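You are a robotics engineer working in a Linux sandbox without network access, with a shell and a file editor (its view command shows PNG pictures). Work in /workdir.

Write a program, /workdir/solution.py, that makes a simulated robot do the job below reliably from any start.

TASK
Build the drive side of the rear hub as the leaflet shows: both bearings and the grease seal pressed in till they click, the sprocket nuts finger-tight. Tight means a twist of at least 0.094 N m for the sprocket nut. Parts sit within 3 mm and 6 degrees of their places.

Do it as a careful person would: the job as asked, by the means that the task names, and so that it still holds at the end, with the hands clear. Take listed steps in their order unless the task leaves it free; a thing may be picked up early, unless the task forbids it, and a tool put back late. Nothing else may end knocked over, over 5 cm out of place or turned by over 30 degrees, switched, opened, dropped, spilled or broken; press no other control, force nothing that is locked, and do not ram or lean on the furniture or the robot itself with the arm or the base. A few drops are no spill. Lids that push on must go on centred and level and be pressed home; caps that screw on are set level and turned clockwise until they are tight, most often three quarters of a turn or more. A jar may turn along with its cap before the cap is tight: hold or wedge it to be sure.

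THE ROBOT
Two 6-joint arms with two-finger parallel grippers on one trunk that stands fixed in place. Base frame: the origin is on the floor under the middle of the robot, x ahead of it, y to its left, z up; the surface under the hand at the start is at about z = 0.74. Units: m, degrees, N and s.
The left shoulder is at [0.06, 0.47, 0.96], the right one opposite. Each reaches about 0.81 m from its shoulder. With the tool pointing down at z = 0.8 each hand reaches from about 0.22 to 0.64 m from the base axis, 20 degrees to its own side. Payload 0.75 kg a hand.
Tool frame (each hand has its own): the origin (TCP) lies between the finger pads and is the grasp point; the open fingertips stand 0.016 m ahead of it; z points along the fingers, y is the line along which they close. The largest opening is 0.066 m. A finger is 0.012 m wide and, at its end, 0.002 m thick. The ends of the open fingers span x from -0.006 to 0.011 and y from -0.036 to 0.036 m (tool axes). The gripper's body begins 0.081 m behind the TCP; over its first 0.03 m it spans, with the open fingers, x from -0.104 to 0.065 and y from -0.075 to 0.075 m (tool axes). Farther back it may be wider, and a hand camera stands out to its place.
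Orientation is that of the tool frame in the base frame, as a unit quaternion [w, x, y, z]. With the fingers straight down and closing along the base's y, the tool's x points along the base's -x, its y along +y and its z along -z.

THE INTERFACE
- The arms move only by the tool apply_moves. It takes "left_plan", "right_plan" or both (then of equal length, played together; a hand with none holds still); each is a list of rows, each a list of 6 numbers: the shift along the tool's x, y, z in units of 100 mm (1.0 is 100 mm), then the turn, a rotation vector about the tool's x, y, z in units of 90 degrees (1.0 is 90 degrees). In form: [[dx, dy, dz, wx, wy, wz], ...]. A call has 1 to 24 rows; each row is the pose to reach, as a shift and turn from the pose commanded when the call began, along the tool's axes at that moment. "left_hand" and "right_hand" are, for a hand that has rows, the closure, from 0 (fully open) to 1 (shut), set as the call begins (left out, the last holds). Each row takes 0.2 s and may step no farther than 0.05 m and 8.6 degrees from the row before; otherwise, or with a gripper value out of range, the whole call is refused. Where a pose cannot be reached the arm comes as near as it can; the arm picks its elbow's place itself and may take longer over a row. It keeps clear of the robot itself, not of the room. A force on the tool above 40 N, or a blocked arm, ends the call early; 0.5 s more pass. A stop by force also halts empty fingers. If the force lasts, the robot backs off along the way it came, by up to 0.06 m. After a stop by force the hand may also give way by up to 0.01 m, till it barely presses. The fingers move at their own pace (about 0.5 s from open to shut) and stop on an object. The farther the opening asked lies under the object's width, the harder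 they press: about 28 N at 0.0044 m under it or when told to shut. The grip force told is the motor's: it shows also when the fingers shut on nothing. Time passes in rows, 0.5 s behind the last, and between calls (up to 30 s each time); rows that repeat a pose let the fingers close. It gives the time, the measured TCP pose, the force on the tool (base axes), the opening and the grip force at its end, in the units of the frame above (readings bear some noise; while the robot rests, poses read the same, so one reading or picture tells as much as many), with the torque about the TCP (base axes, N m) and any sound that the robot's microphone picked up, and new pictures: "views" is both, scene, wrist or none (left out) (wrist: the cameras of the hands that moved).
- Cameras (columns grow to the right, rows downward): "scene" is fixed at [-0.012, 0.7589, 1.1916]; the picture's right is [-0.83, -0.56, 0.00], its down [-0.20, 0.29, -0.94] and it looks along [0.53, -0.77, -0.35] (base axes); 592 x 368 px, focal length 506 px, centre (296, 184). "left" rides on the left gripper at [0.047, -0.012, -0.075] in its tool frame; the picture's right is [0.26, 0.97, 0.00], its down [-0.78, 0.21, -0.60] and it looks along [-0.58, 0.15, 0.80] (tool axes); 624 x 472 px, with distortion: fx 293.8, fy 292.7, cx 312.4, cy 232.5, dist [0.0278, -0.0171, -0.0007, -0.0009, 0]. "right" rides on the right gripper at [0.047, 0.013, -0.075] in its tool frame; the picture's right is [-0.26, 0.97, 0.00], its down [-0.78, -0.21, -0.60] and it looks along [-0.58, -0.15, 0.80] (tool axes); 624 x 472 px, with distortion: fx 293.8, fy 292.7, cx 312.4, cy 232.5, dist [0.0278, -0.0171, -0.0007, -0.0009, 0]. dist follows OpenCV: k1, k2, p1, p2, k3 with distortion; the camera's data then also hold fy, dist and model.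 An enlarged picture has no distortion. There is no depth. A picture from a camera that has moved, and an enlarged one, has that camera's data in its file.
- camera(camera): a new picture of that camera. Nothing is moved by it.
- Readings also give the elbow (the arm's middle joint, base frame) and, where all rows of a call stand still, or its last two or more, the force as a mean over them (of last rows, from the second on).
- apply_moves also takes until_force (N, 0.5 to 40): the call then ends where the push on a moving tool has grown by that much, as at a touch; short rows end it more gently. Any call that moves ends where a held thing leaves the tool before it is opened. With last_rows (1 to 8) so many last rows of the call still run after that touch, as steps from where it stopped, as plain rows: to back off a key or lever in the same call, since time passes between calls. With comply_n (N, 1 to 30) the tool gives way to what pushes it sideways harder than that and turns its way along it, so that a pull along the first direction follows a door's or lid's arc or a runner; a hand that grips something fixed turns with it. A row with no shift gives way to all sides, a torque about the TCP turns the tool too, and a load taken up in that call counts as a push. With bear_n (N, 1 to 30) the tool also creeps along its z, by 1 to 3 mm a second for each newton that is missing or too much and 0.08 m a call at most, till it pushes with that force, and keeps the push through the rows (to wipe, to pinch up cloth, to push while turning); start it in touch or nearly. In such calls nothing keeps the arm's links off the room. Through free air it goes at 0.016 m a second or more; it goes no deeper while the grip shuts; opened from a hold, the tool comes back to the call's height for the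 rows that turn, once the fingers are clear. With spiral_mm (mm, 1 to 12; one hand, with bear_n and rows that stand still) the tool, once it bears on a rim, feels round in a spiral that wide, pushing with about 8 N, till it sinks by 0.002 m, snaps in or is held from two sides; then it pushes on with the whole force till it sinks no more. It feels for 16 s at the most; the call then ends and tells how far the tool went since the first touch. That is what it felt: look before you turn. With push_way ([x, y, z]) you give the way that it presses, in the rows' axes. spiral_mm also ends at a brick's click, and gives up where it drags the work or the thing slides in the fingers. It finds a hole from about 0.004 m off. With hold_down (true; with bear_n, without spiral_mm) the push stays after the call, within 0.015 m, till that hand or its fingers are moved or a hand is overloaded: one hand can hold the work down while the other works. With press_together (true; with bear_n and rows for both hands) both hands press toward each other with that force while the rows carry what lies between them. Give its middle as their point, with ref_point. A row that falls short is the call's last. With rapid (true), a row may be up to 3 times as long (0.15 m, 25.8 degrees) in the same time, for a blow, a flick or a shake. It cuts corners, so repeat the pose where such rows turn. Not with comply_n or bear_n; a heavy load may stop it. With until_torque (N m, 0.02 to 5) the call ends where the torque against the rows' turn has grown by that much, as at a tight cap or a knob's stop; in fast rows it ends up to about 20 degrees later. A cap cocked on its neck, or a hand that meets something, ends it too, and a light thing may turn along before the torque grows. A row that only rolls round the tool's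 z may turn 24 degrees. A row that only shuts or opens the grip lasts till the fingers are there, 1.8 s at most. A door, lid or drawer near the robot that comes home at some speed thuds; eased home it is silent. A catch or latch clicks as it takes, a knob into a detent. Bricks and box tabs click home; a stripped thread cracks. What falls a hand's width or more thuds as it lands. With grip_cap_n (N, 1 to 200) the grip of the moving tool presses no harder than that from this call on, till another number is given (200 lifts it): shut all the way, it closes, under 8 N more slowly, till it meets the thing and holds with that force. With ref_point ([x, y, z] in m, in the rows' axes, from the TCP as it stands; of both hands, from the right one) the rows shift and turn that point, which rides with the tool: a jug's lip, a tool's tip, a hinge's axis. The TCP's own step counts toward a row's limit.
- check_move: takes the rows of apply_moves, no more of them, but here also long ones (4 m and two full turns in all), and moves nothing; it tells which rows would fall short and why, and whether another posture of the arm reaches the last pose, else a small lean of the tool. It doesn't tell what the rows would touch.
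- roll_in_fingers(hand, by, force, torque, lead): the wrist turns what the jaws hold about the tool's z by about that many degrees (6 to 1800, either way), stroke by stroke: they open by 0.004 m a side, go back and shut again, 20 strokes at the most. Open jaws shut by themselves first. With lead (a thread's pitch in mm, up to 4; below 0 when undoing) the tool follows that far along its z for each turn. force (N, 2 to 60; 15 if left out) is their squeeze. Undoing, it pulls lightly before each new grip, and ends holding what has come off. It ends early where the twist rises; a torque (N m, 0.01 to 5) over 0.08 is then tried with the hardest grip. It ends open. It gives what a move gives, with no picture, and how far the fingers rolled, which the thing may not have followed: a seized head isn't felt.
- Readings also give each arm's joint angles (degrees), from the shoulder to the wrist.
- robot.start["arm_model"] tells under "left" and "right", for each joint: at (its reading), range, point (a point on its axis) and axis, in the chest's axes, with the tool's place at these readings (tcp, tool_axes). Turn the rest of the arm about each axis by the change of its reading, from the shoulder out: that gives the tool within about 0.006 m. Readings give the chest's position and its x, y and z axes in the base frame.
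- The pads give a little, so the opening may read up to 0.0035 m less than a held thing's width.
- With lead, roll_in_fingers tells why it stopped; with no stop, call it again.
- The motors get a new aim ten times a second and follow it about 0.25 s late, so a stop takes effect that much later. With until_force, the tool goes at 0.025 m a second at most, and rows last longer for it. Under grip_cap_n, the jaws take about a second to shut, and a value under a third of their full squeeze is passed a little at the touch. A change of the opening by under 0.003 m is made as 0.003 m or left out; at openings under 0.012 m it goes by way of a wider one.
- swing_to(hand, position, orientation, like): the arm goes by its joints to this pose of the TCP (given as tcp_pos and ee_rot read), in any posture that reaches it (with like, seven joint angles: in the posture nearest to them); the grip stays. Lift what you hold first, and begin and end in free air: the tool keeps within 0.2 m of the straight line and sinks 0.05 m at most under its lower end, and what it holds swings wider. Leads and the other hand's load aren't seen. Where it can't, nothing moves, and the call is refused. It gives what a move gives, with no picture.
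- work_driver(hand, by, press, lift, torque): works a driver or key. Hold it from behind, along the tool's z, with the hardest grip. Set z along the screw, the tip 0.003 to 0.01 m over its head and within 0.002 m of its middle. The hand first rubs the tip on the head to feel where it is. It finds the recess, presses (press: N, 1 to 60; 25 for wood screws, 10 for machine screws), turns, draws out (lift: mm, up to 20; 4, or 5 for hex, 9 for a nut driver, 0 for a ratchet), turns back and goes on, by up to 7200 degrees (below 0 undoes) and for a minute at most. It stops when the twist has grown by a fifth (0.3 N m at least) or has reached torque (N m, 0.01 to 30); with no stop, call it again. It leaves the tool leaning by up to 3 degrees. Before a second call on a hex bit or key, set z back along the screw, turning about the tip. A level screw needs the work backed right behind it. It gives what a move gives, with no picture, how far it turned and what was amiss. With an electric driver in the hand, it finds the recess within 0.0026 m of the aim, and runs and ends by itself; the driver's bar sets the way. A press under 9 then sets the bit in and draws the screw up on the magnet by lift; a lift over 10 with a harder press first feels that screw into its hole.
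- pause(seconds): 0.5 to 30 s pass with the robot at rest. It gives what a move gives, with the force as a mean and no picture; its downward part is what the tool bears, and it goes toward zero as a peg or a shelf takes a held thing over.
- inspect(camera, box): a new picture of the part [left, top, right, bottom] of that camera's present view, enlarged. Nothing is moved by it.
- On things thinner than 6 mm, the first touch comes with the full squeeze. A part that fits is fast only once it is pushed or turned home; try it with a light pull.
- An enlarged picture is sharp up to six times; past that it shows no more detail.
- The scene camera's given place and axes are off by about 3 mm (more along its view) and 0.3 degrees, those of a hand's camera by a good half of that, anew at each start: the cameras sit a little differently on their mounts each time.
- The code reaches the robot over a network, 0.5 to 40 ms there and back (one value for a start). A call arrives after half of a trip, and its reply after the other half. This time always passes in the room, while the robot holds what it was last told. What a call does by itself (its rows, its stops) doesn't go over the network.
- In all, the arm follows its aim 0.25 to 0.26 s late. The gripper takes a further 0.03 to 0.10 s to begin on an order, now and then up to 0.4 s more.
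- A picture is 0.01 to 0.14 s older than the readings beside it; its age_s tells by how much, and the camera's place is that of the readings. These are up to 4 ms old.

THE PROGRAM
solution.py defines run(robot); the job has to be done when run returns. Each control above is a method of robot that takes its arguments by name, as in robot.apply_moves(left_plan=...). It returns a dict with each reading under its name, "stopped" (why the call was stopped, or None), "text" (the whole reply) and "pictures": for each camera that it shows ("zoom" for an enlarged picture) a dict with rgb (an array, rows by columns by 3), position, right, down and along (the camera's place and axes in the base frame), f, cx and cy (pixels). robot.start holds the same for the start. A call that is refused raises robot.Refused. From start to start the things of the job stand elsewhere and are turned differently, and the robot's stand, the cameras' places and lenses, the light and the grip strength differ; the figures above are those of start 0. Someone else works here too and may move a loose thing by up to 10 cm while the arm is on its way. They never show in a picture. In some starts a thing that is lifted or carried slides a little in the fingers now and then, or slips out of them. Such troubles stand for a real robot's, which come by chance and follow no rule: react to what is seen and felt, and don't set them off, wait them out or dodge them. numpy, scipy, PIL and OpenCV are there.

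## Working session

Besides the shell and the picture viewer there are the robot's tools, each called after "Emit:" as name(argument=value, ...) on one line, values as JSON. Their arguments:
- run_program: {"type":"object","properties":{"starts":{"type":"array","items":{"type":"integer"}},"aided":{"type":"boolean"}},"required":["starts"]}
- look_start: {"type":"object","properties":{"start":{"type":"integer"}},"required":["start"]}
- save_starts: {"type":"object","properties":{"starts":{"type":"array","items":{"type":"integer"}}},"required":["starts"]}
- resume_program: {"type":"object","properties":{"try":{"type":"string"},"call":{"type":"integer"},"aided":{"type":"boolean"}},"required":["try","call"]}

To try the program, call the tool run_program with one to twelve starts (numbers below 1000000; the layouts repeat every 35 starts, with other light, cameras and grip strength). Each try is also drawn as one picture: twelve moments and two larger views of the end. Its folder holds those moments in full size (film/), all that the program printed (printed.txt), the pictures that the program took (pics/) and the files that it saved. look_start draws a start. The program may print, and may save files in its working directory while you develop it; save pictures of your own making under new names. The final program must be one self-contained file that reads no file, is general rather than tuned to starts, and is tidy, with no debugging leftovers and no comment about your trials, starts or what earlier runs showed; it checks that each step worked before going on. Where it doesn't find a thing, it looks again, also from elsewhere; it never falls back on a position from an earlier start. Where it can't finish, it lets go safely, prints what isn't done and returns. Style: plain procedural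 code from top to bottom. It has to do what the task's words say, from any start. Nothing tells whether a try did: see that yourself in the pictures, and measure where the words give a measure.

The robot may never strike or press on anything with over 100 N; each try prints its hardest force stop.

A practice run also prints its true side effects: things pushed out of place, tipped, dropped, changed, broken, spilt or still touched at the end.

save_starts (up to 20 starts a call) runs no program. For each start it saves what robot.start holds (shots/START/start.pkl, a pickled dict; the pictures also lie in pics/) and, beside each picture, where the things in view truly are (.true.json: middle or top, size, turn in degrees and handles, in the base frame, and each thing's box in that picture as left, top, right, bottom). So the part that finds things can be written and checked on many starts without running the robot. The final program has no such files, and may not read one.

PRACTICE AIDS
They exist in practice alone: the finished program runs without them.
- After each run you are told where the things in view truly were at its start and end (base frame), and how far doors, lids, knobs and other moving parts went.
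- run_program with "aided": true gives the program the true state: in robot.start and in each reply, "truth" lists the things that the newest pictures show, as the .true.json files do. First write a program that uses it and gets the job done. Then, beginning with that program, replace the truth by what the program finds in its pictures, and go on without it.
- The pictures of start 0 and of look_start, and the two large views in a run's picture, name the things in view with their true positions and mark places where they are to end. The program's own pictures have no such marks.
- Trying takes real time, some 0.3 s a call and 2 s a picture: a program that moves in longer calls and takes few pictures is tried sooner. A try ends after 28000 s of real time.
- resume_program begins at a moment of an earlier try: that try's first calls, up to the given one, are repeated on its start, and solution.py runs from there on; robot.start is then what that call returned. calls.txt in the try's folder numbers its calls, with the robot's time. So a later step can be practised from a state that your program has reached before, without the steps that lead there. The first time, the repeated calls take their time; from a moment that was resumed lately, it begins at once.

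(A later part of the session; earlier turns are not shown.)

```bash
cd /workdir; ls; ls runs | tail -20; wc -l src/*.py; cat dev/tracer.txt
```

```text
__pycache__
build.py
dev
head.txt
pics
runs
shots
solution.py
src
src_068
src_069
src_070
src_076
start0
tools_view.py
070_start31
071_start25
072_start42
073_start42
074_start31
075_start26
076_start32
076_start33
076_start34
076_start57
076_start70
076_start71
076_start72
076_start75
076_start79
076_start80
076_start87
076_start88
077_start79
078_start80
   101 src/10_geometry.py
   192 src/20_shapes.py
    42 src/30_hand_shape.py
   189 src/40_vision.py
    84 src/45_parts.py
    80 src/50_arm.py
   322 src/60_motion.py
   168 src/70_looking.py
   317 src/72_finding.py
   276 src/75_planning.py
   438 src/80_handling.py
   142 src/85_nuts.py
   260 src/90_job.py
  2611 total


# ================================================================ development tracer
import contextlib, pickle, sys, time, traceback
from PIL import Image
np.set_printoptions(precision=4, suppress=True, linewidth=200, legacy='1.25')
LOG = SimpleNamespace(n=0, t0=time.time(), cap=CAP)
def r1(v, u=MM): return np.round(np.asarray(v) / u, 1).tolist()
def overlay(view, items):
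    im = (255 * (view.rgb / 255.) ** 0.8).astype(np.uint8)
    for it in items:
        pts, tan = outline(view, it[0], it[1], it[2], most=3000)
        for u in pixels_of(view, carry(it[1], pts)):
            x, y = u
            if 0 <= x < im.shape[1] - 1 and 0 <= y < im.shape[0] - 1: im[int(round(y)), int(round(x))] = (255, 0, 0)
    return im
def save_view(view, name, **extra):
    Image.fromarray(view.rgb).save(name + '.png', compress_level=1)
    pickle.dump(dict(pose=view.pose, focal=view.focal, centre=view.centre, lens=view.lens, tool=view.tool, gap=view.gap, hand=view.arm.hand, joints=view.joints, mount=view.arm.mount, told=view.arm.told_mount, **extra), open(name + '.pkl', 'wb'))
def save_cell(name):
    r = cell.robot; cell.calls = r.n; del cell.robot
    pickle.dump(vars(cell), open(name + '.cell', 'wb')); cell.robot = r
class Counting:
    def __init__(s, robot, n=0): s.r = robot; s.n = n; s.start = robot.start; s.Refused = robot.Refused; s.t = 0
    def snap(s, name):
        s.n += 1; Image.fromarray(np.asarray(s.r.camera(camera='scene')['pictures']['scene']['rgb'])).save(name + '.png')
    def __getattr__(s, k):
        f = getattr(s.r, k)
        def g(**a):
            if time.time() - LOG.t0 > LOG.cap:
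                LOG.cap = 1e9
                raise ValueError('time cap')
            s.n += 1; r = f(**a); s.t = r.get('time_s', s.t)
            extra = [l for l in r.get('text', '').split('\n') if not any(l.startswith(p) for p in ('time_s', 'left_', 'right_', 'left joints', 'right joints', 'chest', 'picture', 'zoom', 'camera', 'stops so far')) and l.strip()]
            if (extra or r.get('stopped')) and k not in ('inspect', 'camera'):
                print('  !!', s.n, k, r.get('stopped') or ' | '.join(extra)[:160])
                if r.get('stopped') and 'left the tool' not in r['stopped'] or any('thud' in l for l in extra):
                    fr = sys._getframe(1); st = []
                    while fr and len(st) < 8: st.append(fr.f_code.co_name); fr = fr.f_back
                    h = 'left' if 'left_plan' in a else 'right'
                    print('     at', st[2:], h, r[h + '_tcp_pos'], r[h + '_joint angles'], r[h + '_wrist_force'], r[h + '_finger_gap'])
                    s.snap(f'stop{s.n}')
            return r
        return g
fit0, fit_part0, take_stock0, find_again0, run0 = fit, fit_part, take_stock, find_again, run
def fit(view, solids, pose, firm, *a, **k):
    f = fit0(view, solids, pose, firm, *a, **k); who = sys._getframe(1).f_code.co_name
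    if who in ('see_resting', 'see_held', 'register', 'see_placed', 'see_nut'):
        nm = ([n for n, K in KINDS.items() if K.solids is solids] + ['hub'])[0]; LOG.n += 1; d = step_between(pose, f.pose)
        open('fits.txt', 'a').write(f'  f{LOG.n:03d} c{cell.robot.n} {who} {nm} share {f.share:.2f} n{f.count} d {r1(d[:3])} {r1(d[3:], DEG)}\n')
        Image.fromarray(overlay(view, [(solids, f.pose, a[0] if a else ())])).save(f'f{LOG.n:03d}.png', compress_level=1); save_view(view, f'v{LOG.n:03d}', kind=nm, guess=pose, found=f.pose)
    return f
def clock(): return f'sim {cell.robot.t:.0f} real {time.time() - LOG.t0:.0f} call {cell.robot.n} f{LOG.n}'
def told(x): return f'{x.kind} {np.round(middle_of(x.kind, x.pose) / MM).astype(int).tolist()} t{angle_between(x.pose[:3, 2], UP) / DEG:.0f} {x.share:.2f}'
def fit_part(s):
    ok = fit_part0(s); print('DONE' if ok else 'FAILED', s.kind, clock()); cell.k = getattr(cell, 'k', 0) + 1; save_cell(f's{cell.k - 1}'); return ok
def take_stock():
    ok = take_stock0(); print('STOCK', ok, 'missing', missing(), clock()); print(' | '.join(told(t) for t in cell.things[1:])); save_cell('stock'); return ok
def find_again(t):
    old = list(cell.things); find_again0(t)
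    print('   refound', [told(x) for x in cell.things if not any(x is o for o in old)], clock())
def resumed(robot, path, a, b):
    vars(cell).update(pickle.load(open('/workdir/runs/' + path + '.cell', 'rb'))); cell.robot = Counting(robot, cell.calls); cell.k = a
    for arm in cell.arms: arm.read_mount = None
    prepare_grips()
    cell.blocked = 0
    for s in SEATS[a:b]:
        if s.kind == 'carrier': fetch_from_behind(s); print('FETCHED', clock()); break
        if not fit_part(s): break
def run(robot):
    LOG.t0 = time.time()
    with open('log.txt', 'w', buffering=1) as f, contextlib.redirect_stdout(f):
        try: START
        except Exception: traceback.print_exc(file=f)
    L = open('log.txt').read().splitlines()
    print(f"real {time.time() - LOG.t0:.0f} done {sum(l.startswith('DONE') for l in L)} |", L[-1][:150] if L else '')
```

```bash
cd /workdir; cat src/90_job.py
```

```text
# ---------------------------------------------------------------- the job, as the leaflet shows it

def seat_of(kind, base, height, over, entry, drop, twist=7.0, proud=2.5, press=None, loose=0.0, enters=True):
    """Heights are in mm over the tray: of the part's foot at its place, of what it passes over on its way there, and
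    of the entry at which it starts to fit closely. It is let go up to `drop` above its place, and already at the entry
    if it is centred within `loose`; some parts aren't worked in at all while they are held."""
    return SimpleNamespace(kind=kind, base=base, height=height * MM, over=over * MM, entry=entry * MM, drop=drop * MM,
                           twist=twist * DEG, proud=proud * MM, press=press, loose=loose * MM, enters=enters)


CARRIER_HEIGHT = 68.8
SEATS = ([seat_of("tube", "hub", 26.5, 129, 129, 36, proud=6),
          seat_of("hub bearing", "hub", 74, 129, 129, 14, proud=3, press=27 * MM)]
         + [seat_of("rubber", "hub", 61, 84, 84, 16, twist=2)] * 4
         + [seat_of("O-ring", "hub", 80, 129, 88, 8, proud=0.4, loose=1.2, enters=False),
            seat_of("sleeve", "hub", 86, 129, 129, 4),
            seat_of("carrier", "hub", CARRIER_HEIGHT, 129, 81, 2, twist=2),
            seat_of("carrier bearing", "carrier", 88.5, 129, 107.5, 21, proud=3, press=24 * MM),
            seat_of("seal", "carrier", 100.5, 129, 107.5, 9, proud=3, press=32 * MM, loose=0.6, enters=False),
            seat_of("collar", "hub", 100.5, 129, 129, 8),
            seat_of("sprocket", "carrier", 90.4, 129, 110.5, 22, loose=0.6, enters=False)]
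         + [seat_of("nut", "carrier", 96.4 + THREAD / MM, 108.8, 108.8, 2)] * 4)


def base_of(seat):
    return next(thing for thing in cell.things if thing.kind == seat.base and thing.placed)


def places_for(seat):
    """The free places for a part, in the frame of its base."""
    base = base_of(seat)
    height = seat.height - (CARRIER_HEIGHT * MM if seat.base == "carrier" else 0.0)
    radius = {"rubber": 44 * MM, "nut": 50 * MM}.get(seat.kind, 0.0)
    count = 4 if radius else 2 if seat.kind == "sprocket" else 1
    places = [pose_of(radius * heading(k * 90 * DEG) + UP * height, spin(2, k * 90 * DEG)) for k in range(count)]
    if seat.kind == "nut":
        places = [place @ pose_of(rotation=spin(2, yaw * DEG)) for place in places for yaw in range(0, 60, 15)]
    taken = [thing.pose[:2, 3] for thing in cell.things if thing.placed and thing.kind == seat.kind]
    return [place for place in places if all(np.hypot(*((base.pose @ place)[:2, 3] - at)) > 15 * MM for at in taken)]


def goals_for(thing, seat):
    """The sites at which a part may be let go. A rubber may go in outer side up, which brings its pocket in reach."""
    base, goals = base_of(seat), []
    for place in places_for(seat):
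        for roll, rise in ((0, 0), (8, 15), (15, 19), (22, 23), (29, 28), (35, 31)) if seat.kind == "rubber" else ((0, 0),):
            edge = np.array([14 * MM, 0, 0])
            pose = base.pose @ place @ pose_of(edge + UP * rise * MM, spin(1, -roll * DEG)) @ pose_of(-edge)
            climb = seat.over + 20 * MM - pose[2, 3]
            goals.append(site_of(thing, pose, 6 * MM if roll else seat.drop, roll / 8, place, climb))
    return goals


def way_for(thing, seat, by_tray):
    """The moves that bring a part to its seat, if need be by way of the tray, and their cost. A rubber that has
    fallen over is first set on its edge, from where it drops back."""
    goals, falls = goals_for(thing, seat), falls_of(thing) if by_tray else ()
    if thing.kind == "rubber" and len(falls) > 1:
        goals, falls = tray_sites(thing, falls[-2] - 38), falls[-1:]
    relays = [site for fall in falls for site in tray_sites(thing, fall)]
    return cheapest_way(thing, site_of(thing, thing.pose), goals, relays)


def loose_parts(seat):
    return [thing for thing in cell.things if thing.kind == seat.kind and not thing.placed]


def room_maker(thing, seat, limit):
    """A small part that lies where a large one could be regripped at a cost under a limit, and the move that takes it
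    elsewhere; or None."""
    known = cell.things
    small = [other for other in known if not other.placed and other.kind not in (*CIRCLES, "driver")]

    def gap(other, site):
        return np.hypot(*(middle_of(other.kind, other.pose) - site.pose[:3, 3])[:2]) - (
            KINDS[thing.kind].radius + KINDS[other.kind].reach)

    cell.things = [other for other in known if not any(other is each for each in small)]
    relays = tray_sites(thing, 0)
    for site in relays:
        site.cost += sum(gap(other, site) < 8 * MM for other in small)
    moves, cost = cheapest_way(thing, site_of(thing, thing.pose), goals_for(thing, seat), relays)
    cell.things = known
    if cost >= limit or len(moves) < 2:
        return None
    for other in sorted(small, key=lambda each: gap(each, moves[0][3])):
        if gap(other, moves[0][3]) < 20 * MM:
            cell.things = known + [SimpleNamespace(kind=thing.kind, pose=moves[0][3].pose, placed=False)]
            sites = tray_sites(other, falls_of(other)[-1])
            cell.things = known
            for site in sites:
                moved = SimpleNamespace(kind=other.kind, pose=site.pose)
                site.cost += np.inf if gap(moved, moves[0][3]) < 25 * MM else 6 * (gap(moved, moves[0][2]) < 60 * MM)
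            away = cheapest_way(other, site_of(other, other.pose), sites, [])[0] if sites else []
            if away:
                return other, away[0]
    return None


def next_move(seat):
    """The loose part to take for a seat and the move to make with it, which is None if no grip will do."""
    for by_tray in (False, True):
        ways = [(*way_for(thing, seat, by_tray), thing) for thing in loose_parts(seat)]
        moves, cost, thing = min(ways, key=lambda way: way[1])
        if cost < REGRIP + 4:
            break
    maker = room_maker(thing, seat, cost - 3) if thing.kind in CIRCLES and cost > 17 else None
    return maker or (thing, moves[0] if moves else None)


def move_part(thing, seat, move):
    """Make a move with a part. Returns its place if it was let go at its seat."""
    kind, base = KINDS[thing.kind], base_of(seat)
    side, number, here, there = move
    arm, before, after = cell.arms[side], here.cost[side, :, number].argmin(), there.cost[side, :, number].argmin()
    goal, grasp = there.pose @ kind.turns[after], kind.grips[number]
    print('==', thing.kind, arm.hand, np.round(thing.pose[:3, 3] / MM), 't', round(angle_between(thing.pose[:3, 2], UP) / DEG), '->', np.round(goal[:3, 3] / MM), 't', round(angle_between(there.pose[:3, 2], UP) / DEG), 'cost', round(here.cost[side, before, number], 1), round(there.cost[side, after, number], 1), 'tilt', round(angle_between((thing.pose @ kind.turns[before] @ grasp)[:3, 2], -UP) / DEG), round(angle_between((goal @ grasp)[:3, 2], -UP) / DEG), 'w', kind.widths[number] / MM, 'rise', round(there.rise[side, after, number] / MM))  #D
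    thing.pose = thing.pose @ kind.turns[before]
    pick = thing.pose @ grasp
    if not pick_up(arm, thing, grasp, kind.widths[number]):
        print('   PICK FAILED', round(arm.gap / MM, 1), bool(arm.held))  #D
        cell.failures.append(pick)
    elif there.place is None:
        put_on_tray(arm, goal @ grasp)
    elif set_down(arm, base, inverse(base.pose) @ goal, seat, there.rise[side, after, number] - 1.5 * MM):
        return there.place
    else:
        print('   SET DOWN FAILED', round(arm.gap / MM, 1))  #D
        cell.failures.append(goal @ grasp)
    return None


def free_part(thing, seat):
    """Deal with a part that no proper grip gets hold of. Returns its place if it lies at its seat; if not, it is taken
    anyhow, or drawn into the open where that can't be done or has just failed."""
    for place in places_for(seat):
        off = middle_of(thing.kind, thing.pose) - middle_of(thing.kind, base_of(seat).pose @ place)
        if np.hypot(*off[:2]) < 6 * MM and look_down_on(arm_for(thing.pose[:3, 3]), thing.pose[:3, 3], 0.17):
            return place
    fetch = plan_fetch(thing, 0.35 if thing.kind == "nut" else 0.55)
    pull = plan_drag(thing) if fetch is None or cell.fetched else None
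    fetch, cell.fetched = fetch or not pull and plan_fetch(thing, 0.55), not pull
    print('== free', thing.kind, np.round(middle_of(thing.kind, thing.pose) / MM), fetch and (fetch[0].hand, fetch[3:]), pull and (pull[0].hand, np.round(pull[3], 1), np.round(joints_for(pull[0].true, pull[1]) / DEG)))  #D
    if pull:
        cell.failures.append(pull[1])
        drag(thing, *pull)
    elif fetch:
        cell.failures.append(thing.pose @ fetch[2] @ pose_of((0, fetch[4], 0)))
        pick_up(*fetch, rough=True)
    return None


def active_arm():
    return next((arm for arm in cell.arms if not arm.parked), cell.arms[0])


def handle(thing, seat, move):
    """Make a move with a part, or for want of one set it free. Returns its place if it is at its seat then; if not,
    it is looked for anew."""
    place = move_part(thing, seat, move) if move else free_part(thing, seat)
    if active_arm().held:
        put_away(active_arm())
    if place is None:
        find_again(thing)
    return place


def fit_part(seat):
    """Bring a part to its seat and make it fast there. Tells whether that was seen to have worked."""
    base, cell.fetched, missed = base_of(seat), False, len(cell.failures)
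    for _ in range(20):
        if not loose_parts(seat):
            search_again([seat.kind], [np.zeros(3)])
        if not loose_parts(seat):
            break
        thing, move = next_move(seat)
        if sum(np.hypot(*(failed - thing.pose)[:2, 3]) < 40 * MM for failed in cell.failures[missed:]) > 2:
            move = None
        place = handle(thing, seat, move)
        missed = missed if move else len(cell.failures)
        if place is not None and push_home(active_arm(), thing, base, place, seat):
            thing.placed, thing.pose = True, thing.pose if seat.kind == "carrier" else base.pose @ place
            return seat.kind != "nut" or any(screw_down(thing, base, place[:3, 3] - UP * THREAD) for _ in range(4))
        elif place is not None:  #D
            print('   NOT HOME')  #D
    return False


def take_stock():
    """Find the hub with both arms, learn their errors from it, and find the parts. Tells whether the hub showed."""
    for arm in cell.arms:
        park(arm)
    for arm in cell.arms:
        if not (find_hub(arm) and calibrate(arm) or find_hub(arm) and calibrate(arm)):
            return False
    search(CIRCLES, [np.array([-0.03, y, 0]) for y in (-0.23, 0.23)], 1)
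    search(KINDS, PATCHES, 1)
    search_again(KINDS, [np.zeros(3)])
    return True


def emptied_pockets():
    """The seats of the rubbers that a finger has drawn out again, which leaves their pockets nearly as bright as the
    hub's rim. Those rubbers are forgotten."""
    arm, top = arm_for(np.zeros(3)), UP * 82 * MM
    look_down_on(arm, top, 0.2)
    view = look(arm, top, 70 * MM)

    def shade(points):
        pixels = pixels_of(view, points)
        return np.median(tints_of(view, pixels)[in_sight(view, pixels)])

    rim = shade(np.c_[polygon(62, 24), np.full(24, 84)] * MM)
    lost = [thing for thing in cell.things
            if thing.kind == "rubber" and rim - shade(carry(thing.pose, KINDS["rubber"].spots)) < 0.6]
    print('   pockets', [round(float(rim - shade(carry(thing.pose, KINDS["rubber"].spots))), 2) for thing in cell.things if thing.kind == "rubber"])  #D
    cell.things = [thing for thing in cell.things if not any(thing is each for each in lost)]
    return [seat for seat in SEATS if seat.kind == "rubber"][:len(lost)]


def fetch_from_behind(seat):
    """Bring forward the nuts that lie behind the hub, before the part for this seat makes it too high for that."""
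    cell.fetched = False
    for _ in range(18):
        behind = [thing for thing in cell.things if thing.kind == "nut" and thing.pose[0, 3] > 95 * MM > abs(thing.pose[1, 3])]
        if not behind:
            break
        thing = behind[0]
        moves = cheapest_way(thing, site_of(thing, thing.pose), tray_sites(thing, falls_of(thing)[-1]), [])[0]
        handle(thing, seat, moves[0] if moves else None)


def run(robot):
    set_up(robot)
    prepare_grips()
    left, skipped = list(SEATS), []
    try:
        going = take_stock()
        while going and left:
            if left[0].kind == "carrier":
                fetch_from_behind(left[0])
                left = emptied_pockets() + left
            if fit_part(left[0]):
                left.pop(0)
            elif left[0].kind == "nut":
                skipped.append(left.pop(0))
            else:
                going = False
    except (robot.Refused, RuntimeError, ValueError, IndexError, cv2.error) as trouble:
        print("Stopped by:", trouble)
        import traceback; traceback.print_exc(file=__import__('sys').stdout)  #D
    for arm in cell.arms:
        if arm.held:
            put_away(arm)
        if not arm.parked:
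            park(arm)
    left += skipped
    print("Not done: " + ", ".join(seat.kind for seat in left) if left else "The drive side of the hub is built.")
```

Emit:
resume_program(try="076_start79", call=454)

```text
start 79: the program ran to its end; ended at 1295 s after 339 calls; force stops 0; side effects: none; picture: runs/079_start79/film.png
truly, at the start (base frame, m): distance tube middle [0.589, 0.349, 0.772], turned -174.0 degrees; sealing ring middle [0.6, 0.4, 0.765], turned -90.0 degrees; cush rubber middle [0.566, 0.239, 0.759], turned -152.0 degrees; cush rubber middle [0.495, 0.312, 0.759], turned -90.0 degrees; cush rubber middle [0.495, 0.374, 0.759], turned -90.0 degrees; cush rubber middle [0.316, 0.383, 0.754], turned 8.0 degrees; flanged sleeve middle [0.463, 0.436, 0.756], turned -53.0 degrees; sprocket carrier middle [0.575, -0.085, 0.769], turned -90.0 degrees; axle collar middle [0.357, 0.157, 0.759], turned -146.0 degrees; rear sprocket middle [0.423, -0.17, 0.762], turned -90.0 degrees; hub bearing middle [0.633, 0.277, 0.755], turned 75.0 degrees; carrier bearing middle [0.61, -0.215, 0.755], turned -90.0 degrees; grease seal middle [0.549, -0.225, 0.753], turned 158.0 degrees; sprocket nut middle [0.665, 0.112, 0.746], turned -133.0 degrees; sprocket nut middle [0.371, -0.008, 0.754], turned 67.0 degrees; sprocket nut middle [0.327, 0.091, 0.746], turned -137.0 degrees
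truly, at the end (base frame, m): sealing ring middle [0.53, 0.103, 0.834], turned -89.0 degrees; cush rubber middle [0.485, 0.101, 0.819], turned 179.0 degrees; cush rubber middle [0.531, 0.055, 0.819], turned -89.0 degrees; cush rubber middle [0.497, 0.44, 0.759], turned 1.0 degrees; cush rubber middle [0.575, 0.1, 0.819], turned 0.0 degrees; flanged sleeve middle [0.53, 0.1, 0.841], turned -158.0 degrees; sprocket carrier middle [0.575, -0.085, 0.769], turned -90.0 degrees; axle collar middle [0.357, 0.157, 0.759], turned -146.0 degrees; rear sprocket middle [0.423, -0.17, 0.762], turned -90.0 degrees; hub bearing middle [0.53, 0.1, 0.828], turned 107.0 degrees; carrier bearing middle [0.61, -0.215, 0.755], turned -90.0 degrees; grease seal middle [0.549, -0.225, 0.753], turned 158.0 degrees; sprocket nut middle [0.655, 0.14, 0.746], turned -122.0 degrees; sprocket nut middle [0.371, -0.008, 0.754], turned 67.0 degrees; sprocket nut middle [0.327, 0.091, 0.746], turned -137.0 degrees; sprocket nut middle [0.351, 0.057, 0.754], turned -5.0 degrees
real 409 done 0 | FETCHED sim 1295 real 409 call 793 f36
```

```bash
cd /workdir; cat runs/079_start79/log.txt | cut -c1-220; cat runs/079_start79/fits.txt | cut -c1-150
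```

```text
== free nut [136.  12.  -2.] False ('left', array([-0.2,  1. ,  0. ]), array([-22.,  79.,  32., -48.,  41., 135.]))
   refound ['nut [138, 9, -2] t90 0.90'] sim 710 real 19 call 467 f1
== free nut [138.   9.  -2.] False ('left', array([-0.5,  0.9,  0. ]), array([-22.,  80.,  32., -50.,  41., 134.]))
   refound ['nut [136, 15, -2] t90 0.89'] sim 734 real 36 call 479 f2
== free nut [136.  15.  -2.] False ('left', array([-0.2,  1. ,  0. ]), array([-22.,  79.,  33., -45.,  41., 133.]))
   doubt nut 0.87 [135.  21.  -2.] -> nut 0.87 [135.  22.  -2.]
   refound ['nut [135, 22, -2] t90 0.87'] sim 783 real 67 call 505 f3
== free nut [135.  22.  -2.] False ('left', array([0.2, 1. , 0. ]), array([ -20.,   78.,   37.,  -59.,   38., -151.]))
   refound ['nut [131, 20, -2] t90 0.91'] sim 812 real 83 call 518 f4
== free nut [131.  20.  -2.] False ('left', array([0.2, 1. , 0. ]), array([ -20.,   78.,   37.,  -59.,   39., -152.]))
   refound ['nut [127, 19, -2] t90 0.89'] sim 832 real 95 call 529 f5
== free nut [127.  19.  -2.] False ('left', array([0.2, 1. , 0. ]), array([-22.,  77.,  34., -41.,  43., 131.]))
   refound ['nut [129, 19, -2] t90 0.89'] sim 860 real 113 call 543 f6
== free nut [129.  19.  -2.] False ('left', array([0.2, 1. , 0. ]), array([-19.,  80.,  35., -63.,  42.,  35.]))
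   refound ['nut [125, 15, -2] t90 0.89'] sim 890 real 130 call 557 f7
== free nut [125.  15.  -2.] False ('left', array([0.2, 1. , 0. ]), array([-19.,  81.,  33., -60.,  46., -58.]))
   doubt nut 0.87 [125.  22.  -2.] -> nut 0.89 [125.  22.  -2.]
   refound ['nut [125, 22, -2] t90 0.89'] sim 922 real 148 call 571 f11
== free nut [125.  22.  -2.] False ('left', array([0.2, 1. , 0. ]), array([-19.,  80.,  32., -55.,  47., -62.]))
   refound ['nut [125, 22, -2] t90 0.88'] sim 942 real 161 call 582 f15
== free nut [125.  22.  -2.] False ('left', array([0.2, 1. , 0. ]), array([-19.,  80.,  32., -55.,  47., -62.]))
   refound ['nut [125, 28, -2] t90 0.90'] sim 962 real 174 call 594 f19
== free nut [125.  28.  -2.] False ('left', array([0.2, 1. , 0. ]), array([-19.,  79.,  33., -53.,  48., 118.]))
   doubt nut 0.86 [125.  28.  -2.] -> nut 0.86 [125.  28.  -2.]
   refound ['nut [125, 28, -2] t90 0.86'] sim 979 real 185 call 602 f23
== free nut [125.  28.  -2.] False ('left', array([0.2, 1. , 0. ]), array([-17.,  81.,  32., -60.,  49., -89.]))
   doubt nut 0.86 [125.  28.  -2.] -> nut 0.86 [125.  28.  -2.]
   refound ['nut [125, 28, -2] t90 0.86'] sim 1008 real 206 call 616 f24
== free nut [125.  28.  -2.] False ('left', array([0.2, 1. , 0. ]), array([ -17.,   80.,   35.,  -66.,   47., -117.]))
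   refound ['nut [124, 27, -2] t91 0.91'] sim 1028 real 228 call 633 f25
== free nut [124.  27.  -2.] False ('left', array([0.2, 1. , 0. ]), array([ -20.,   77.,   38.,  -54.,   41., -153.]))
   refound ['nut [125, 27, -2] t90 0.94'] sim 1047 real 239 call 644 f26
== free nut [125.  27.  -2.] False ('left', array([0.2, 1. , 0. ]), array([-19.,  79.,  33., -53.,  48., 119.]))
   doubt nut 0.68 [124.  28.  -2.] -> nut 0.82 [125.  27.  -2.]
   refound ['nut [125, 27, -2] t89 0.82'] sim 1189 real 331 call 729 f30
== free nut [125.  27.  -2.] False ('left', array([0.2, 1. , 0. ]), array([-18.,  80.,  32., -58.,  49., -86.]))
   doubt nut 0.86 [125.  33.  -2.] -> nut 0.92 [125.  34.  -2.]
   refound ['nut [125, 34, -2] t90 0.92'] sim 1243 real 365 call 755 f31
== free nut [125.  34.  -2.] False ('left', array([0.2, 1. , 0. ]), array([ -17.,   78.,   37.,  -62.,   45., -112.]))
   doubt nut 0.87 [125.  33.  -2.] -> nut 0.91 [125.  33.  -2.]
   refound ['nut [125, 33, -2] t90 0.91'] sim 1262 real 384 call 769 f32
== free nut [125.  33.  -2.] False ('left', array([0.2, 1. , 0. ]), array([-18.,  80.,  33., -56.,  49., -37.]))
   doubt nut 0.88 [125.  40.  -2.] -> nut 0.91 [125.  41.  -2.]
   refound ['nut [125, 41, -2] t91 0.91'] sim 1295 real 409 call 793 f36
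FETCHED sim 1295 real 409 call 793 f36
  f001 c456 see_resting nut share 0.95 n64 d [-1.0, 0.9, 1.7] [0.3, 0.2, 0.0]
  f002 c469 see_resting nut share 0.93 n15 d [-0.5, 0.5, -0.7] [-0.2, 1.0, 0.8]
  f003 c481 see_resting nut share 0.92 n115 d [-0.7, 0.8, 0.5] [0.0, -0.0, 0.0]
  f004 c509 see_resting nut share 0.96 n192 d [0.4, 0.7, 0.1] [0.0, 0.1, 0.1]
  f005 c520 see_resting nut share 0.97 n193 d [0.3, 0.9, -0.1] [0.0, 0.1, 0.1]
  f006 c532 see_resting nut share 0.84 n146 d [-0.1, 1.0, 0.5] [0.1, -0.1, 0.3]
  f007 c546 see_resting nut share 0.77 n184 d [0.1, -0.2, -1.0] [0.7, -1.3, 1.5]
  f008 c560 see_resting nut share 0.71 n170 d [-0.2, 0.2, 0.7] [0.0, 0.1, -0.1]
  f009 c560 see_resting nut share 0.72 n170 d [1.9, -0.8, -4.1] [0.1, 0.2, -0.1]
  f010 c560 see_resting nut share 0.71 n171 d [-2.3, 1.2, 5.4] [-0.1, -0.1, -0.2]
  f011 c560 see_resting nut share 0.70 n170 d [3.9, -1.7, -8.7] [0.2, 0.3, -0.1]
  f012 c573 see_resting nut share 0.75 n171 d [-0.7, -0.1, 1.0] [-0.0, 0.8, -0.2]
  f013 c573 see_resting nut share 0.73 n171 d [1.2, -0.9, -3.7] [0.0, 0.9, -0.3]
  f014 c573 see_resting nut share 0.71 n170 d [-2.0, 0.5, 4.4] [-0.2, -0.6, -0.0]
  f015 c573 see_resting nut share 0.71 n171 d [3.2, -1.8, -8.6] [0.2, 1.0, -0.2]
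  f016 c584 see_resting nut share 0.74 n171 d [-0.2, 0.3, 0.0] [0.0, 0.7, -0.1]
  f017 c584 see_resting nut share 0.72 n171 d [1.6, -0.5, -4.5] [0.1, 1.0, -0.2]
  f018 c584 see_resting nut share 0.75 n169 d [-1.3, 0.9, 3.0] [-0.2, -1.0, 0.2]
  f019 c584 see_resting nut share 0.72 n171 d [3.5, -1.4, -9.3] [0.2, 1.1, -0.2]
  f020 c597 see_resting nut share 0.00 n0 d [0.0, 0.0, 0.0] [0.0, 0.0, 0.0]
  f021 c597 see_resting nut share 0.00 n0 d [0.0, 0.0, 0.0] [0.0, 0.0, 0.0]
  f022 c597 see_resting nut share 0.00 n0 d [0.0, 0.0, 0.0] [0.0, 0.0, 0.0]
  f023 c597 see_resting nut share 0.00 n0 d [0.0, 0.0, 0.0] [0.0, 0.0, 0.0]
  f024 c605 see_resting nut share 0.94 n189 d [0.1, -0.2, -0.8] [-0.1, -0.1, 0.1]
  f025 c618 see_resting nut share 0.96 n192 d [0.3, 0.3, -0.2] [-0.2, -0.1, -0.1]
  f026 c635 see_resting nut share 0.98 n192 d [1.5, 1.4, -0.0] [-0.4, -0.7, 0.1]
  f027 c647 see_resting nut share 0.00 n0 d [0.0, 0.0, 0.0] [0.0, 0.0, 0.0]
  f028 c647 see_resting nut share 0.00 n0 d [0.0, 0.0, 0.0] [0.0, 0.0, 0.0]
  f029 c647 see_resting nut share 0.00 n0 d [0.0, 0.0, 0.0] [0.0, 0.0, 0.0]
  f030 c647 see_resting nut share 0.00 n0 d [0.0, 0.0, 0.0] [0.0, 0.0, 0.0]
  f031 c732 see_resting nut share 0.88 n161 d [0.4, -0.4, -0.3] [-0.0, 0.7, -0.4]
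  f032 c757 see_resting nut share 0.95 n190 d [0.2, 0.1, 0.1] [-0.1, -0.4, -0.3]
  f033 c771 see_resting nut share 0.64 n171 d [-0.7, 0.2, 0.4] [0.0, -0.1, -0.2]
  f034 c771 see_resting nut share 0.63 n171 d [1.9, -1.6, -4.3] [0.1, 0.1, -0.2]
  f035 c771 see_resting nut share 0.65 n172 d [-3.4, 2.0, 5.1] [-0.0, -0.1, -0.2]
  f036 c771 see_resting nut share 0.62 n171 d [4.6, -3.4, -9.0] [0.1, 0.2, -0.3]
```

```bash
cd /workdir; cat src/75_planning.py
```

```text
# ---------------------------------------------------------------- choosing an arm, a grip and places to regrip

TIP = np.array([2.5, 0, 16]) * MM
TOES = TIP + np.array([[-6, 0, 0], [6, 0, 0]]) * MM
SLACK = 8 * MM
REGRIP = 5.0


def pinches(width, toes, bites=(6,), middle=(0, 0), across=90, tilts=range(-60, 61, 3), cost=0.0, frame=ORIGIN):
    """Grips as (tool pose in the part's frame, width, cost). The jaws close along the bearing `across`, their
    lowest corner is at a height in `toes`, and their tips reach `bites` past the middle; the first of each is best."""
    grips = []
    for tilt, roll, toe, bite in itertools.product(tilts, (0, 180), toes, bites):
        axes = spin(2, (across - 90) * DEG) @ spin(1, (180 - tilt) * DEG) @ spin(2, roll * DEG)
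        anchor = TIP - UP * bite * MM
        place = np.r_[np.array(middle) * MM, toe * MM - ((TOES - anchor) @ axes[2]).min()]
        grips.append((frame @ pose_of(place - axes @ anchor, axes), width * MM,
                      cost + 0.5 * toes.index(toe) + 0.5 * bites.index(bite)))
    return grips


def upside_down(kind):
    return pose_of(UP * KINDS[kind].height, np.diag([-1.0, 1, -1]))


def grips_for(kind):
    level, steep = range(0, 61, 3), range(0, 91, 3)
    if kind == "tube":
        return pinches(19.5, (32, 17), (6, 3.5), tilts=steep)
    if kind in ("hub bearing", "carrier bearing"):
        return pinches(2 * KINDS[kind].radius / MM, (4.8,), (6.5,), tilts=level)
    if kind == "seal":
        return pinches(40, (2.8,), (6.5,), tilts=level) + pinches(7.6, (1.5,), (3,), (0, 16.2), tilts=level, cost=6)
    if kind == "collar":
        return pinches(24, (9.5, 3), (6, 3.5), tilts=steep)
    if kind == "O-ring":
        rolled = [pose_of(np.array([-25, 0, 1.5]) * MM, spin(1, -roll * DEG)) for roll in (20, 25, 30, 35)]
        return (pinches(4, (1.6,), (3,), middle=(0, 25), tilts=range(-45, 46, 3), cost=1)
                + sum((pinches(4, (-0.6,), (0,), across=0, tilts=[0], frame=frame) for frame in rolled), []))
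    if kind == "sleeve":
        return (pinches(16.6, (4.2,), (6, 3), tilts=steep)
                + pinches(23, (8,), (3,), tilts=steep, cost=1, frame=upside_down(kind)))
    if kind == "nut":
        return pinches(13, (2.6,), (2.5, 5), tilts=steep) + sum((
            pinches(15, (2.2,), (2.5, 1), across=0, tilts=steep, cost=2, frame=frame)
            for frame in (ORIGIN, upside_down(kind))), [])
    if kind == "carrier":
        return sum((pinches(53.8, (24,), (7,), across=across, tilts=level) for across in range(0, 90, 10)), [])
    if kind == "sprocket":
        return sum((pinches(44.5, (toe,), (6.5,), 50 * heading(across * DEG)[:2], across, cost=cost)
                    for toe, tooth, cost in ((-2, 0, 0), (1.5, 0.5, 6)) for across in (np.arange(17) + tooth) * 360 / 34), [])
    on_end = pose_of(np.array([-13.55, 0, 10.5]) * MM, spin(1, 90 * DEG))
    return sum((pinches(27.5, (11, 3), middle=(0.2, side * 8), across=0)
                + pinches(34.3, (13,), middle=(0, side * 23.4), tilts=range(-24, 25, 3), cost=5)
                + pinches(34.3, (15.2,), middle=(0, side * 23), tilts=range(-63, 64, 3), cost=14)
                + pinches(19, (13,), middle=(0, side * 11), across=0, cost=1, frame=on_end)
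                + pinches(27.5, (11,), middle=(-0.2, side * 8), across=0, cost=1, frame=upside_down(kind))
                for side in (-1, 1)), [])


def prepare_grips():
    for name in set(KINDS) - {"hub", "driver"}:
        kind = KINDS[name]
        kind.grips, kind.widths, kind.costs = map(np.array, zip(*grips_for(name)))
        count = kind.folds or 24
        turns = [pose_of(rotation=spin(2, k * 2 * math.pi / count)) for k in range(count)]
        kind.turns = np.array(turns + [upside_down(name) @ each for each in turns if kind.flips])


def posture_cost(arm, tools, widths):
    """How awkward each tool pose is for an arm, more so if one like it has failed; infinite if it is out of reach
    or down on the table."""
    cost = np.full(tools.shape[:-2], np.inf)
    fair = tools[..., 2, 2] < -0.4
    tools, widths = tools[fair], np.broadcast_to(widths, fair.shape)[fair]
    joints = joints_for(arm.true, tools)
    toes = np.vstack([TOES, TOES]) + np.multiply.outer(widths / 2 + SLACK / 2 + 2 * MM, np.outer([1, 1, -1, -1], [0, 1, 0]))
    toes = toes @ np.swapaxes(tools[:, :3, :3], 1, 2) + tools[:, None, :3, 3]
    body = (tools[:, 2, :3] @ BODY_BALLS[:, :3].T + tools[:, 2, 3:] - BODY_BALLS[:, 3]).min(1)
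    margin = joint_margin(joints)
    good = (margin > 4 * DEG) & (body > TABLE + 2 * MM) & ((toes[..., 2] - floor_under(toes, 1 * MM)).min(1) > 0.8 * MM)
    sight = tools[:, 2, :3] @ unit(TIP - arm.mount[:3, 3])
    awkward = (1.5 * (1 - tools[:, 2, 2] ** 2) + 5 * np.maximum(0, 0.68 + tools[:, 2, 2]) + 4 * tools[:, 2, 1] ** 2
               + 1.5 * (1 - sight ** 2) + 6 * np.maximum(0, 0.5 + sight)
               + np.maximum(0, 1 - margin / (14 * DEG)) + 3 * np.maximum(0, 1 - (joints[:, 2] - 16 * DEG) / (36 * DEG)) ** 2)
    for failed in cell.failures:
        alike = (tools[:, :3, :3] * failed[:3, :3]).sum((1, 2)) > 2.85
        awkward += 1.5 * (alike & (np.linalg.norm(tools[:, :3, 3] - failed[:3, 3], axis=1) < 20 * MM))
    cost[fair] = np.where(good, awkward, np.inf)
    return cost


def site_of(thing, pose, drop=0.0, toll=0.0, place=None, climb=55 * MM):
    """A pose in which a part can rest, with the cost of each arm, turn of the part and grip there. It is come to from
    `climb` above, and may be let go up to `drop` above it. A site on the work has its `place` there. A strained
    shoulder can't lift, and with a stretched elbow its friction reads as a force that stops the arm."""
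    kind = KINDS[thing.kind]
    tools = pose @ kind.turns[:, None] @ kind.grips
    cost = np.stack([posture_cost(arm, tools, kind.widths) for arm in cell.arms])
    for arm, costs in zip(cell.arms, cost):
        joints = joints_for(arm.true, tools[np.isfinite(costs)])
        strain = strain_on(arm, joints, thing) / STALL
        costs[np.isfinite(costs)] += ((4000 if place is None else 30) * np.maximum(0, strain - 0.87) ** 2
                                      + 60 * np.maximum(0, strain / np.sin(joints[:, 2]) - 1.35) ** 2)
    return SimpleNamespace(pose=pose, drop=drop, place=place, climb=climb, cost=cost + toll, checked=np.isinf(cost),
                           rise=np.zeros(cost.shape, np.float32))


def way_up(tool):
    """The way in which open jaws leave a part: as near to upward as their faces allow."""
    return unit(UP - tool[..., :3, 1] * tool[..., 2:3, 1])


def check_site(thing, site, side, turns, grips):
    """Find out how low the open hand can go there, and raise the costs by how tight it is."""
    kind, arm = KINDS[thing.kind], cell.arms[side]
    held, balls = kind.turns[turns] @ kind.grips[grips], hand_cloud(kind.widths[grips] + SLACK)
    roomy = balls + np.multiply.outer(np.minimum(0.12 * (TIP[2] - balls[..., 2]), 10 * MM), [0, 0, 0, 1])
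    others = obstacles(thing)

    def room(which, rise, cloud, bodies, floor=True):
        moved = site.pose @ held[which]
        moved[:, :3, 3] += (UP if site.drop else way_up(moved)) * np.reshape(rise, (-1, 1))
        joints = joints_for(arm.true, moved)
        return np.where(joint_margin(joints) > 2 * DEG, room_for(arm, joints, cloud[which], bodies, 3 * MM, floor), -1)

    rise = np.full(len(held), np.inf)
    least = -2 * MM if thing.kind == "rubber" else 0.8 * MM  # A finger wedges its way into a rubber's slot.
    left = np.flatnonzero(room(slice(None), 0, balls, [(kind.solids, site.pose)]) > least)
    for height in np.arange(0, site.drop + 0.1 * MM, 2 * MM):
        if len(left):
            clear = room(left, height, balls, others) > 1.2 * MM
            rise[left[clear]], left = height, left[~clear]
    extra, fair = rise * 100, np.flatnonzero(np.isfinite(rise))
    for height in (9 * MM, 20 * MM, 35 * MM, 55 * MM, site.climb):
        if len(fair):
            clear = room(fair, np.maximum(height, rise[fair] + min(height, 35 * MM)), balls, others) > 1.2 * MM
            extra[fair[~clear]], fair = np.inf, fair[clear]
    if len(fair):
        extra[fair] += 0.3 * np.maximum(0, 3 - room(fair, rise[fair], roomy, others, floor=False) / MM)
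    site.cost[side, turns, grips] += extra
    site.rise[side, turns, grips], site.checked[side, turns, grips] = rise, True


def cheapest_way(thing, start, goals, relays):
    """The moves (arm's side, grip, site from, site to) that bring a part to one of its goals, and their cost."""
    kind, sites = KINDS[thing.kind], [start] + relays + goals
    least = np.array([site.cost.min(1) for site in sites]) + kind.costs / 2
    while True:
        to_go = [np.where(np.arange(len(sites)) > len(relays), 0.0, np.inf)]
        for _ in range(4 if relays else 1):
            onward = (least + to_go[-1][:, None, None]).min(0)
            to_go.append(np.minimum(to_go[-1], (least + onward).min((1, 2)) + REGRIP))
        if np.isinf(to_go[-1][0]):
            return [], np.inf
        moves, here, sure = [], 0, True
        for rest in to_go[-2::-1]:
            if here <= len(relays):
                totals = least[here] + least + rest[:, None, None]
                there, side, grip = np.unravel_index(totals.argmin(), totals.shape)
                moves.append((side, grip, sites[here], sites[there]))
                for end, other in ((here, there), (there, here)):
                    site = sites[end]
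                    hope = np.where(site.checked[side], np.inf, site.cost[side] + least[other, side] + kind.costs / 2)
                    if np.isfinite(hope[site.cost[side, :, grip].argmin(), grip]):
                        best = np.argsort(hope, axis=None)[:min(40, np.isfinite(hope).sum())]
                        check_site(thing, site, side, *np.unravel_index(best, hope.shape))
                        least[end], sure = site.cost.min(1) + kind.costs / 2, False
                here = there
        if sure:
            return moves, to_go[-1][0]


def can_spare(arm, tools, spare):
    """Which tool poses an arm would still reach if they turned out so much farther and lower."""
    farther = tools.copy()
    farther[:, :3, 3] += spare * (unit(tools[:, :3, 3] - arm.true.shoulder) - UP / 2)
    return joint_margin(joints_for(arm.true, farther)) > 2 * DEG


def easiest_of(thing, tools, gaps, tolls, most, spare=0.0):
    """The arm and the number of the least awkward of some tool poses that the hand can come down to, with some reach
    to spare; or None."""
    costs = np.array([posture_cost(arm, tools, gaps) + tolls + 0.7 * arm.parked for arm in cell.arms])
    costs[~np.array([can_spare(arm, tools, spare) for arm in cell.arms])] = np.inf
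    order = np.argsort(costs, axis=None)[:min(most, np.isfinite(costs).sum())]
    for side, k in np.array(np.unravel_index(order, costs.shape)).T:
        arm, balls = cell.arms[side], hand_cloud(np.broadcast_to(gaps, len(tools))[k])
        path = joints_for(arm.true, np.array([shifted(tools[k], UP * rise * MM) for rise in (0.5, 12, 25, 45)]))
        if joint_margin(path).min() > 0 and room_for(arm, path, balls, obstacles(thing), 3 * MM).min() > 0.8 * MM:
            return arm, k
    return None


def rested(kind, rotation, spot):
    """The pose of a part that is turned so and touches the tray or the table with its middle over a spot."""
    pose = pose_of(np.r_[spot[:2], 0], rotation) @ pose_of(-UP * kind.height / 2)
    points = carry(pose, kind.skin)
    return shifted(pose, -UP * (points[:, 2] - floor_under(points)).min())


def free_spots(thing, count):
    """Places on the tray with room for a part, far from each other and best near to both arms. The thin sprocket may
    hang over the edge, where the fingers get past its underside."""
    kind = KINDS[thing.kind]
    inset = 13 * MM if thing.kind == "sprocket" else min(kind.reach + 8 * MM, 44 * MM)
    (x0, y0), (x1, y1) = SLAB[0].corners.min(0) + inset, SLAB[0].corners.max(0) - inset
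    step = (5 if thing.kind in CIRCLES else 10) * MM
    spots = np.stack(np.meshgrid(np.arange(x0, x1, step), np.arange(y0, y1, step), [0.0]), -1).reshape(-1, 3)
    column = np.array([3, 12, 21, 50])[:, None] * MM * UP
    room = np.hypot(*(spots[:, :2] - PROP * MM).T) - 48 * MM
    for solids, pose in obstacles(thing):
        for solid in solids:
            near = np.linalg.norm(spots - carry(pose, solid.points).mean(0), axis=1) < 0.25
            points = carry(inverse(pose), (spots[near, None] + column).reshape(-1, 3))
            room[near] = np.minimum(room[near], distance_to(solid, points).reshape(-1, len(column)).min(1))
    room -= kind.radius
    farthest = np.max([np.linalg.norm(spots - arm.true.shoulder, axis=1) for arm in cell.arms], 0)
    worth, chosen = np.where(room > 5 * MM, 3 * np.minimum(room, 30 * MM) - farthest, -np.inf), []
    while len(chosen) < count and np.isfinite(worth.max()):
        chosen.append(spots[worth.argmax()])
        worth[np.linalg.norm(spots - chosen[-1], axis=1) < 45 * MM] = -np.inf
    return chosen


def tray_sites(thing, fall):
    """Sites on free spots of the tray for a part that is tipped over by so many degrees. The O-ring is let go a little
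    above, as a finger may stand out below it."""
    kind, on_side, above = KINDS[thing.kind], fall % 180 != 0, UP * 5 * MM * (thing.kind == "O-ring")
    yaws = range(0, 360, 30) if on_side else range(0, 360 // kind.folds, 20) if kind.folds else [0]
    return [site_of(thing, shifted(rested(kind, spin(2, yaw * DEG) @ lying(thing.kind, fall), spot), above), toll=1.0 * on_side)
            for spot in free_spots(thing, 5 if on_side else 10) for yaw in yaws]


def falls_of(thing):
    """The lies that a part has gone through, from upright to its present one."""
    falls, cosine = (0,) + FALLS.get(thing.kind, ()), np.clip(thing.pose[2, 2], -1, 1)
    tilt = math.acos(abs(cosine) if KINDS[thing.kind].flips else cosine) / DEG
    return falls[:1 + np.abs(np.abs(falls) - tilt).argmin()]


def way_out(thing):
    """The shortest level shift that takes a part out from under any loose one that hangs over it."""
    points, ways = carry(thing.pose, KINDS[thing.kind].skin), spin(2, np.arange(0, 360, 20) * DEG)[:, :, 0]
    loose = obstacles(thing, *[other for other in cell.things if other.placed])[1:]

    def room(shifts, bodies):
        return clearance(points + shifts[:, None], np.zeros(len(points)), bodies, 3 * MM)

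    for length in np.arange(0, 61, 4) * MM:
        above = np.min([room(ways * length + UP * rise * MM, loose) for rise in (4, 8, 12, 18)], 0)
        if above.max() > (2.5 if length else -0.5) * MM:
            return ways[above.argmax()] * length
        ways = ways[room(ways * (length + 4 * MM), obstacles(thing)) > -0.5 * MM]
        if not len(ways):
            break
    return np.zeros(3)


def way_near(arm, thing):
    """The level shift over the tray that most eases a shoulder which could hardly lift a gripped part where it is."""
    points, ways = carry(thing.pose, KINDS[thing.kind].skin), spin(2, np.arange(0, 360, 10) * DEG)[:, :, 0]
    best, least = np.zeros(3), strain_on(arm, arm.joints, thing)
    for length in np.arange(5, 71, 5) * MM if least > 0.895 * STALL else ():
        if least > 0.88 * STALL and len(ways):
            joints = joints_for(arm.true, np.array([shifted(tool_of(arm), way * length) for way in ways]))
            clouds, bodies = points + ways[:, None] * length, obstacles(thing)
            clear = ((clearance(clouds, np.zeros(len(points)), bodies, 3 * MM) > 2 * MM) & (joint_margin(joints) > 2 * DEG)
                     & ((clouds[..., 2] - floor_under(clouds)).min(1) > -1.5 * MM)
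                     & (room_for(arm, joints, hand_cloud(arm.gap), bodies) > 2 * MM))
            ways, strains = ways[clear], strain_on(arm, joints[clear], thing)
            if clear.any() and strains.min() < least:
                best, least = ways[strains.argmin()] * length, strains.min()
    return best
```

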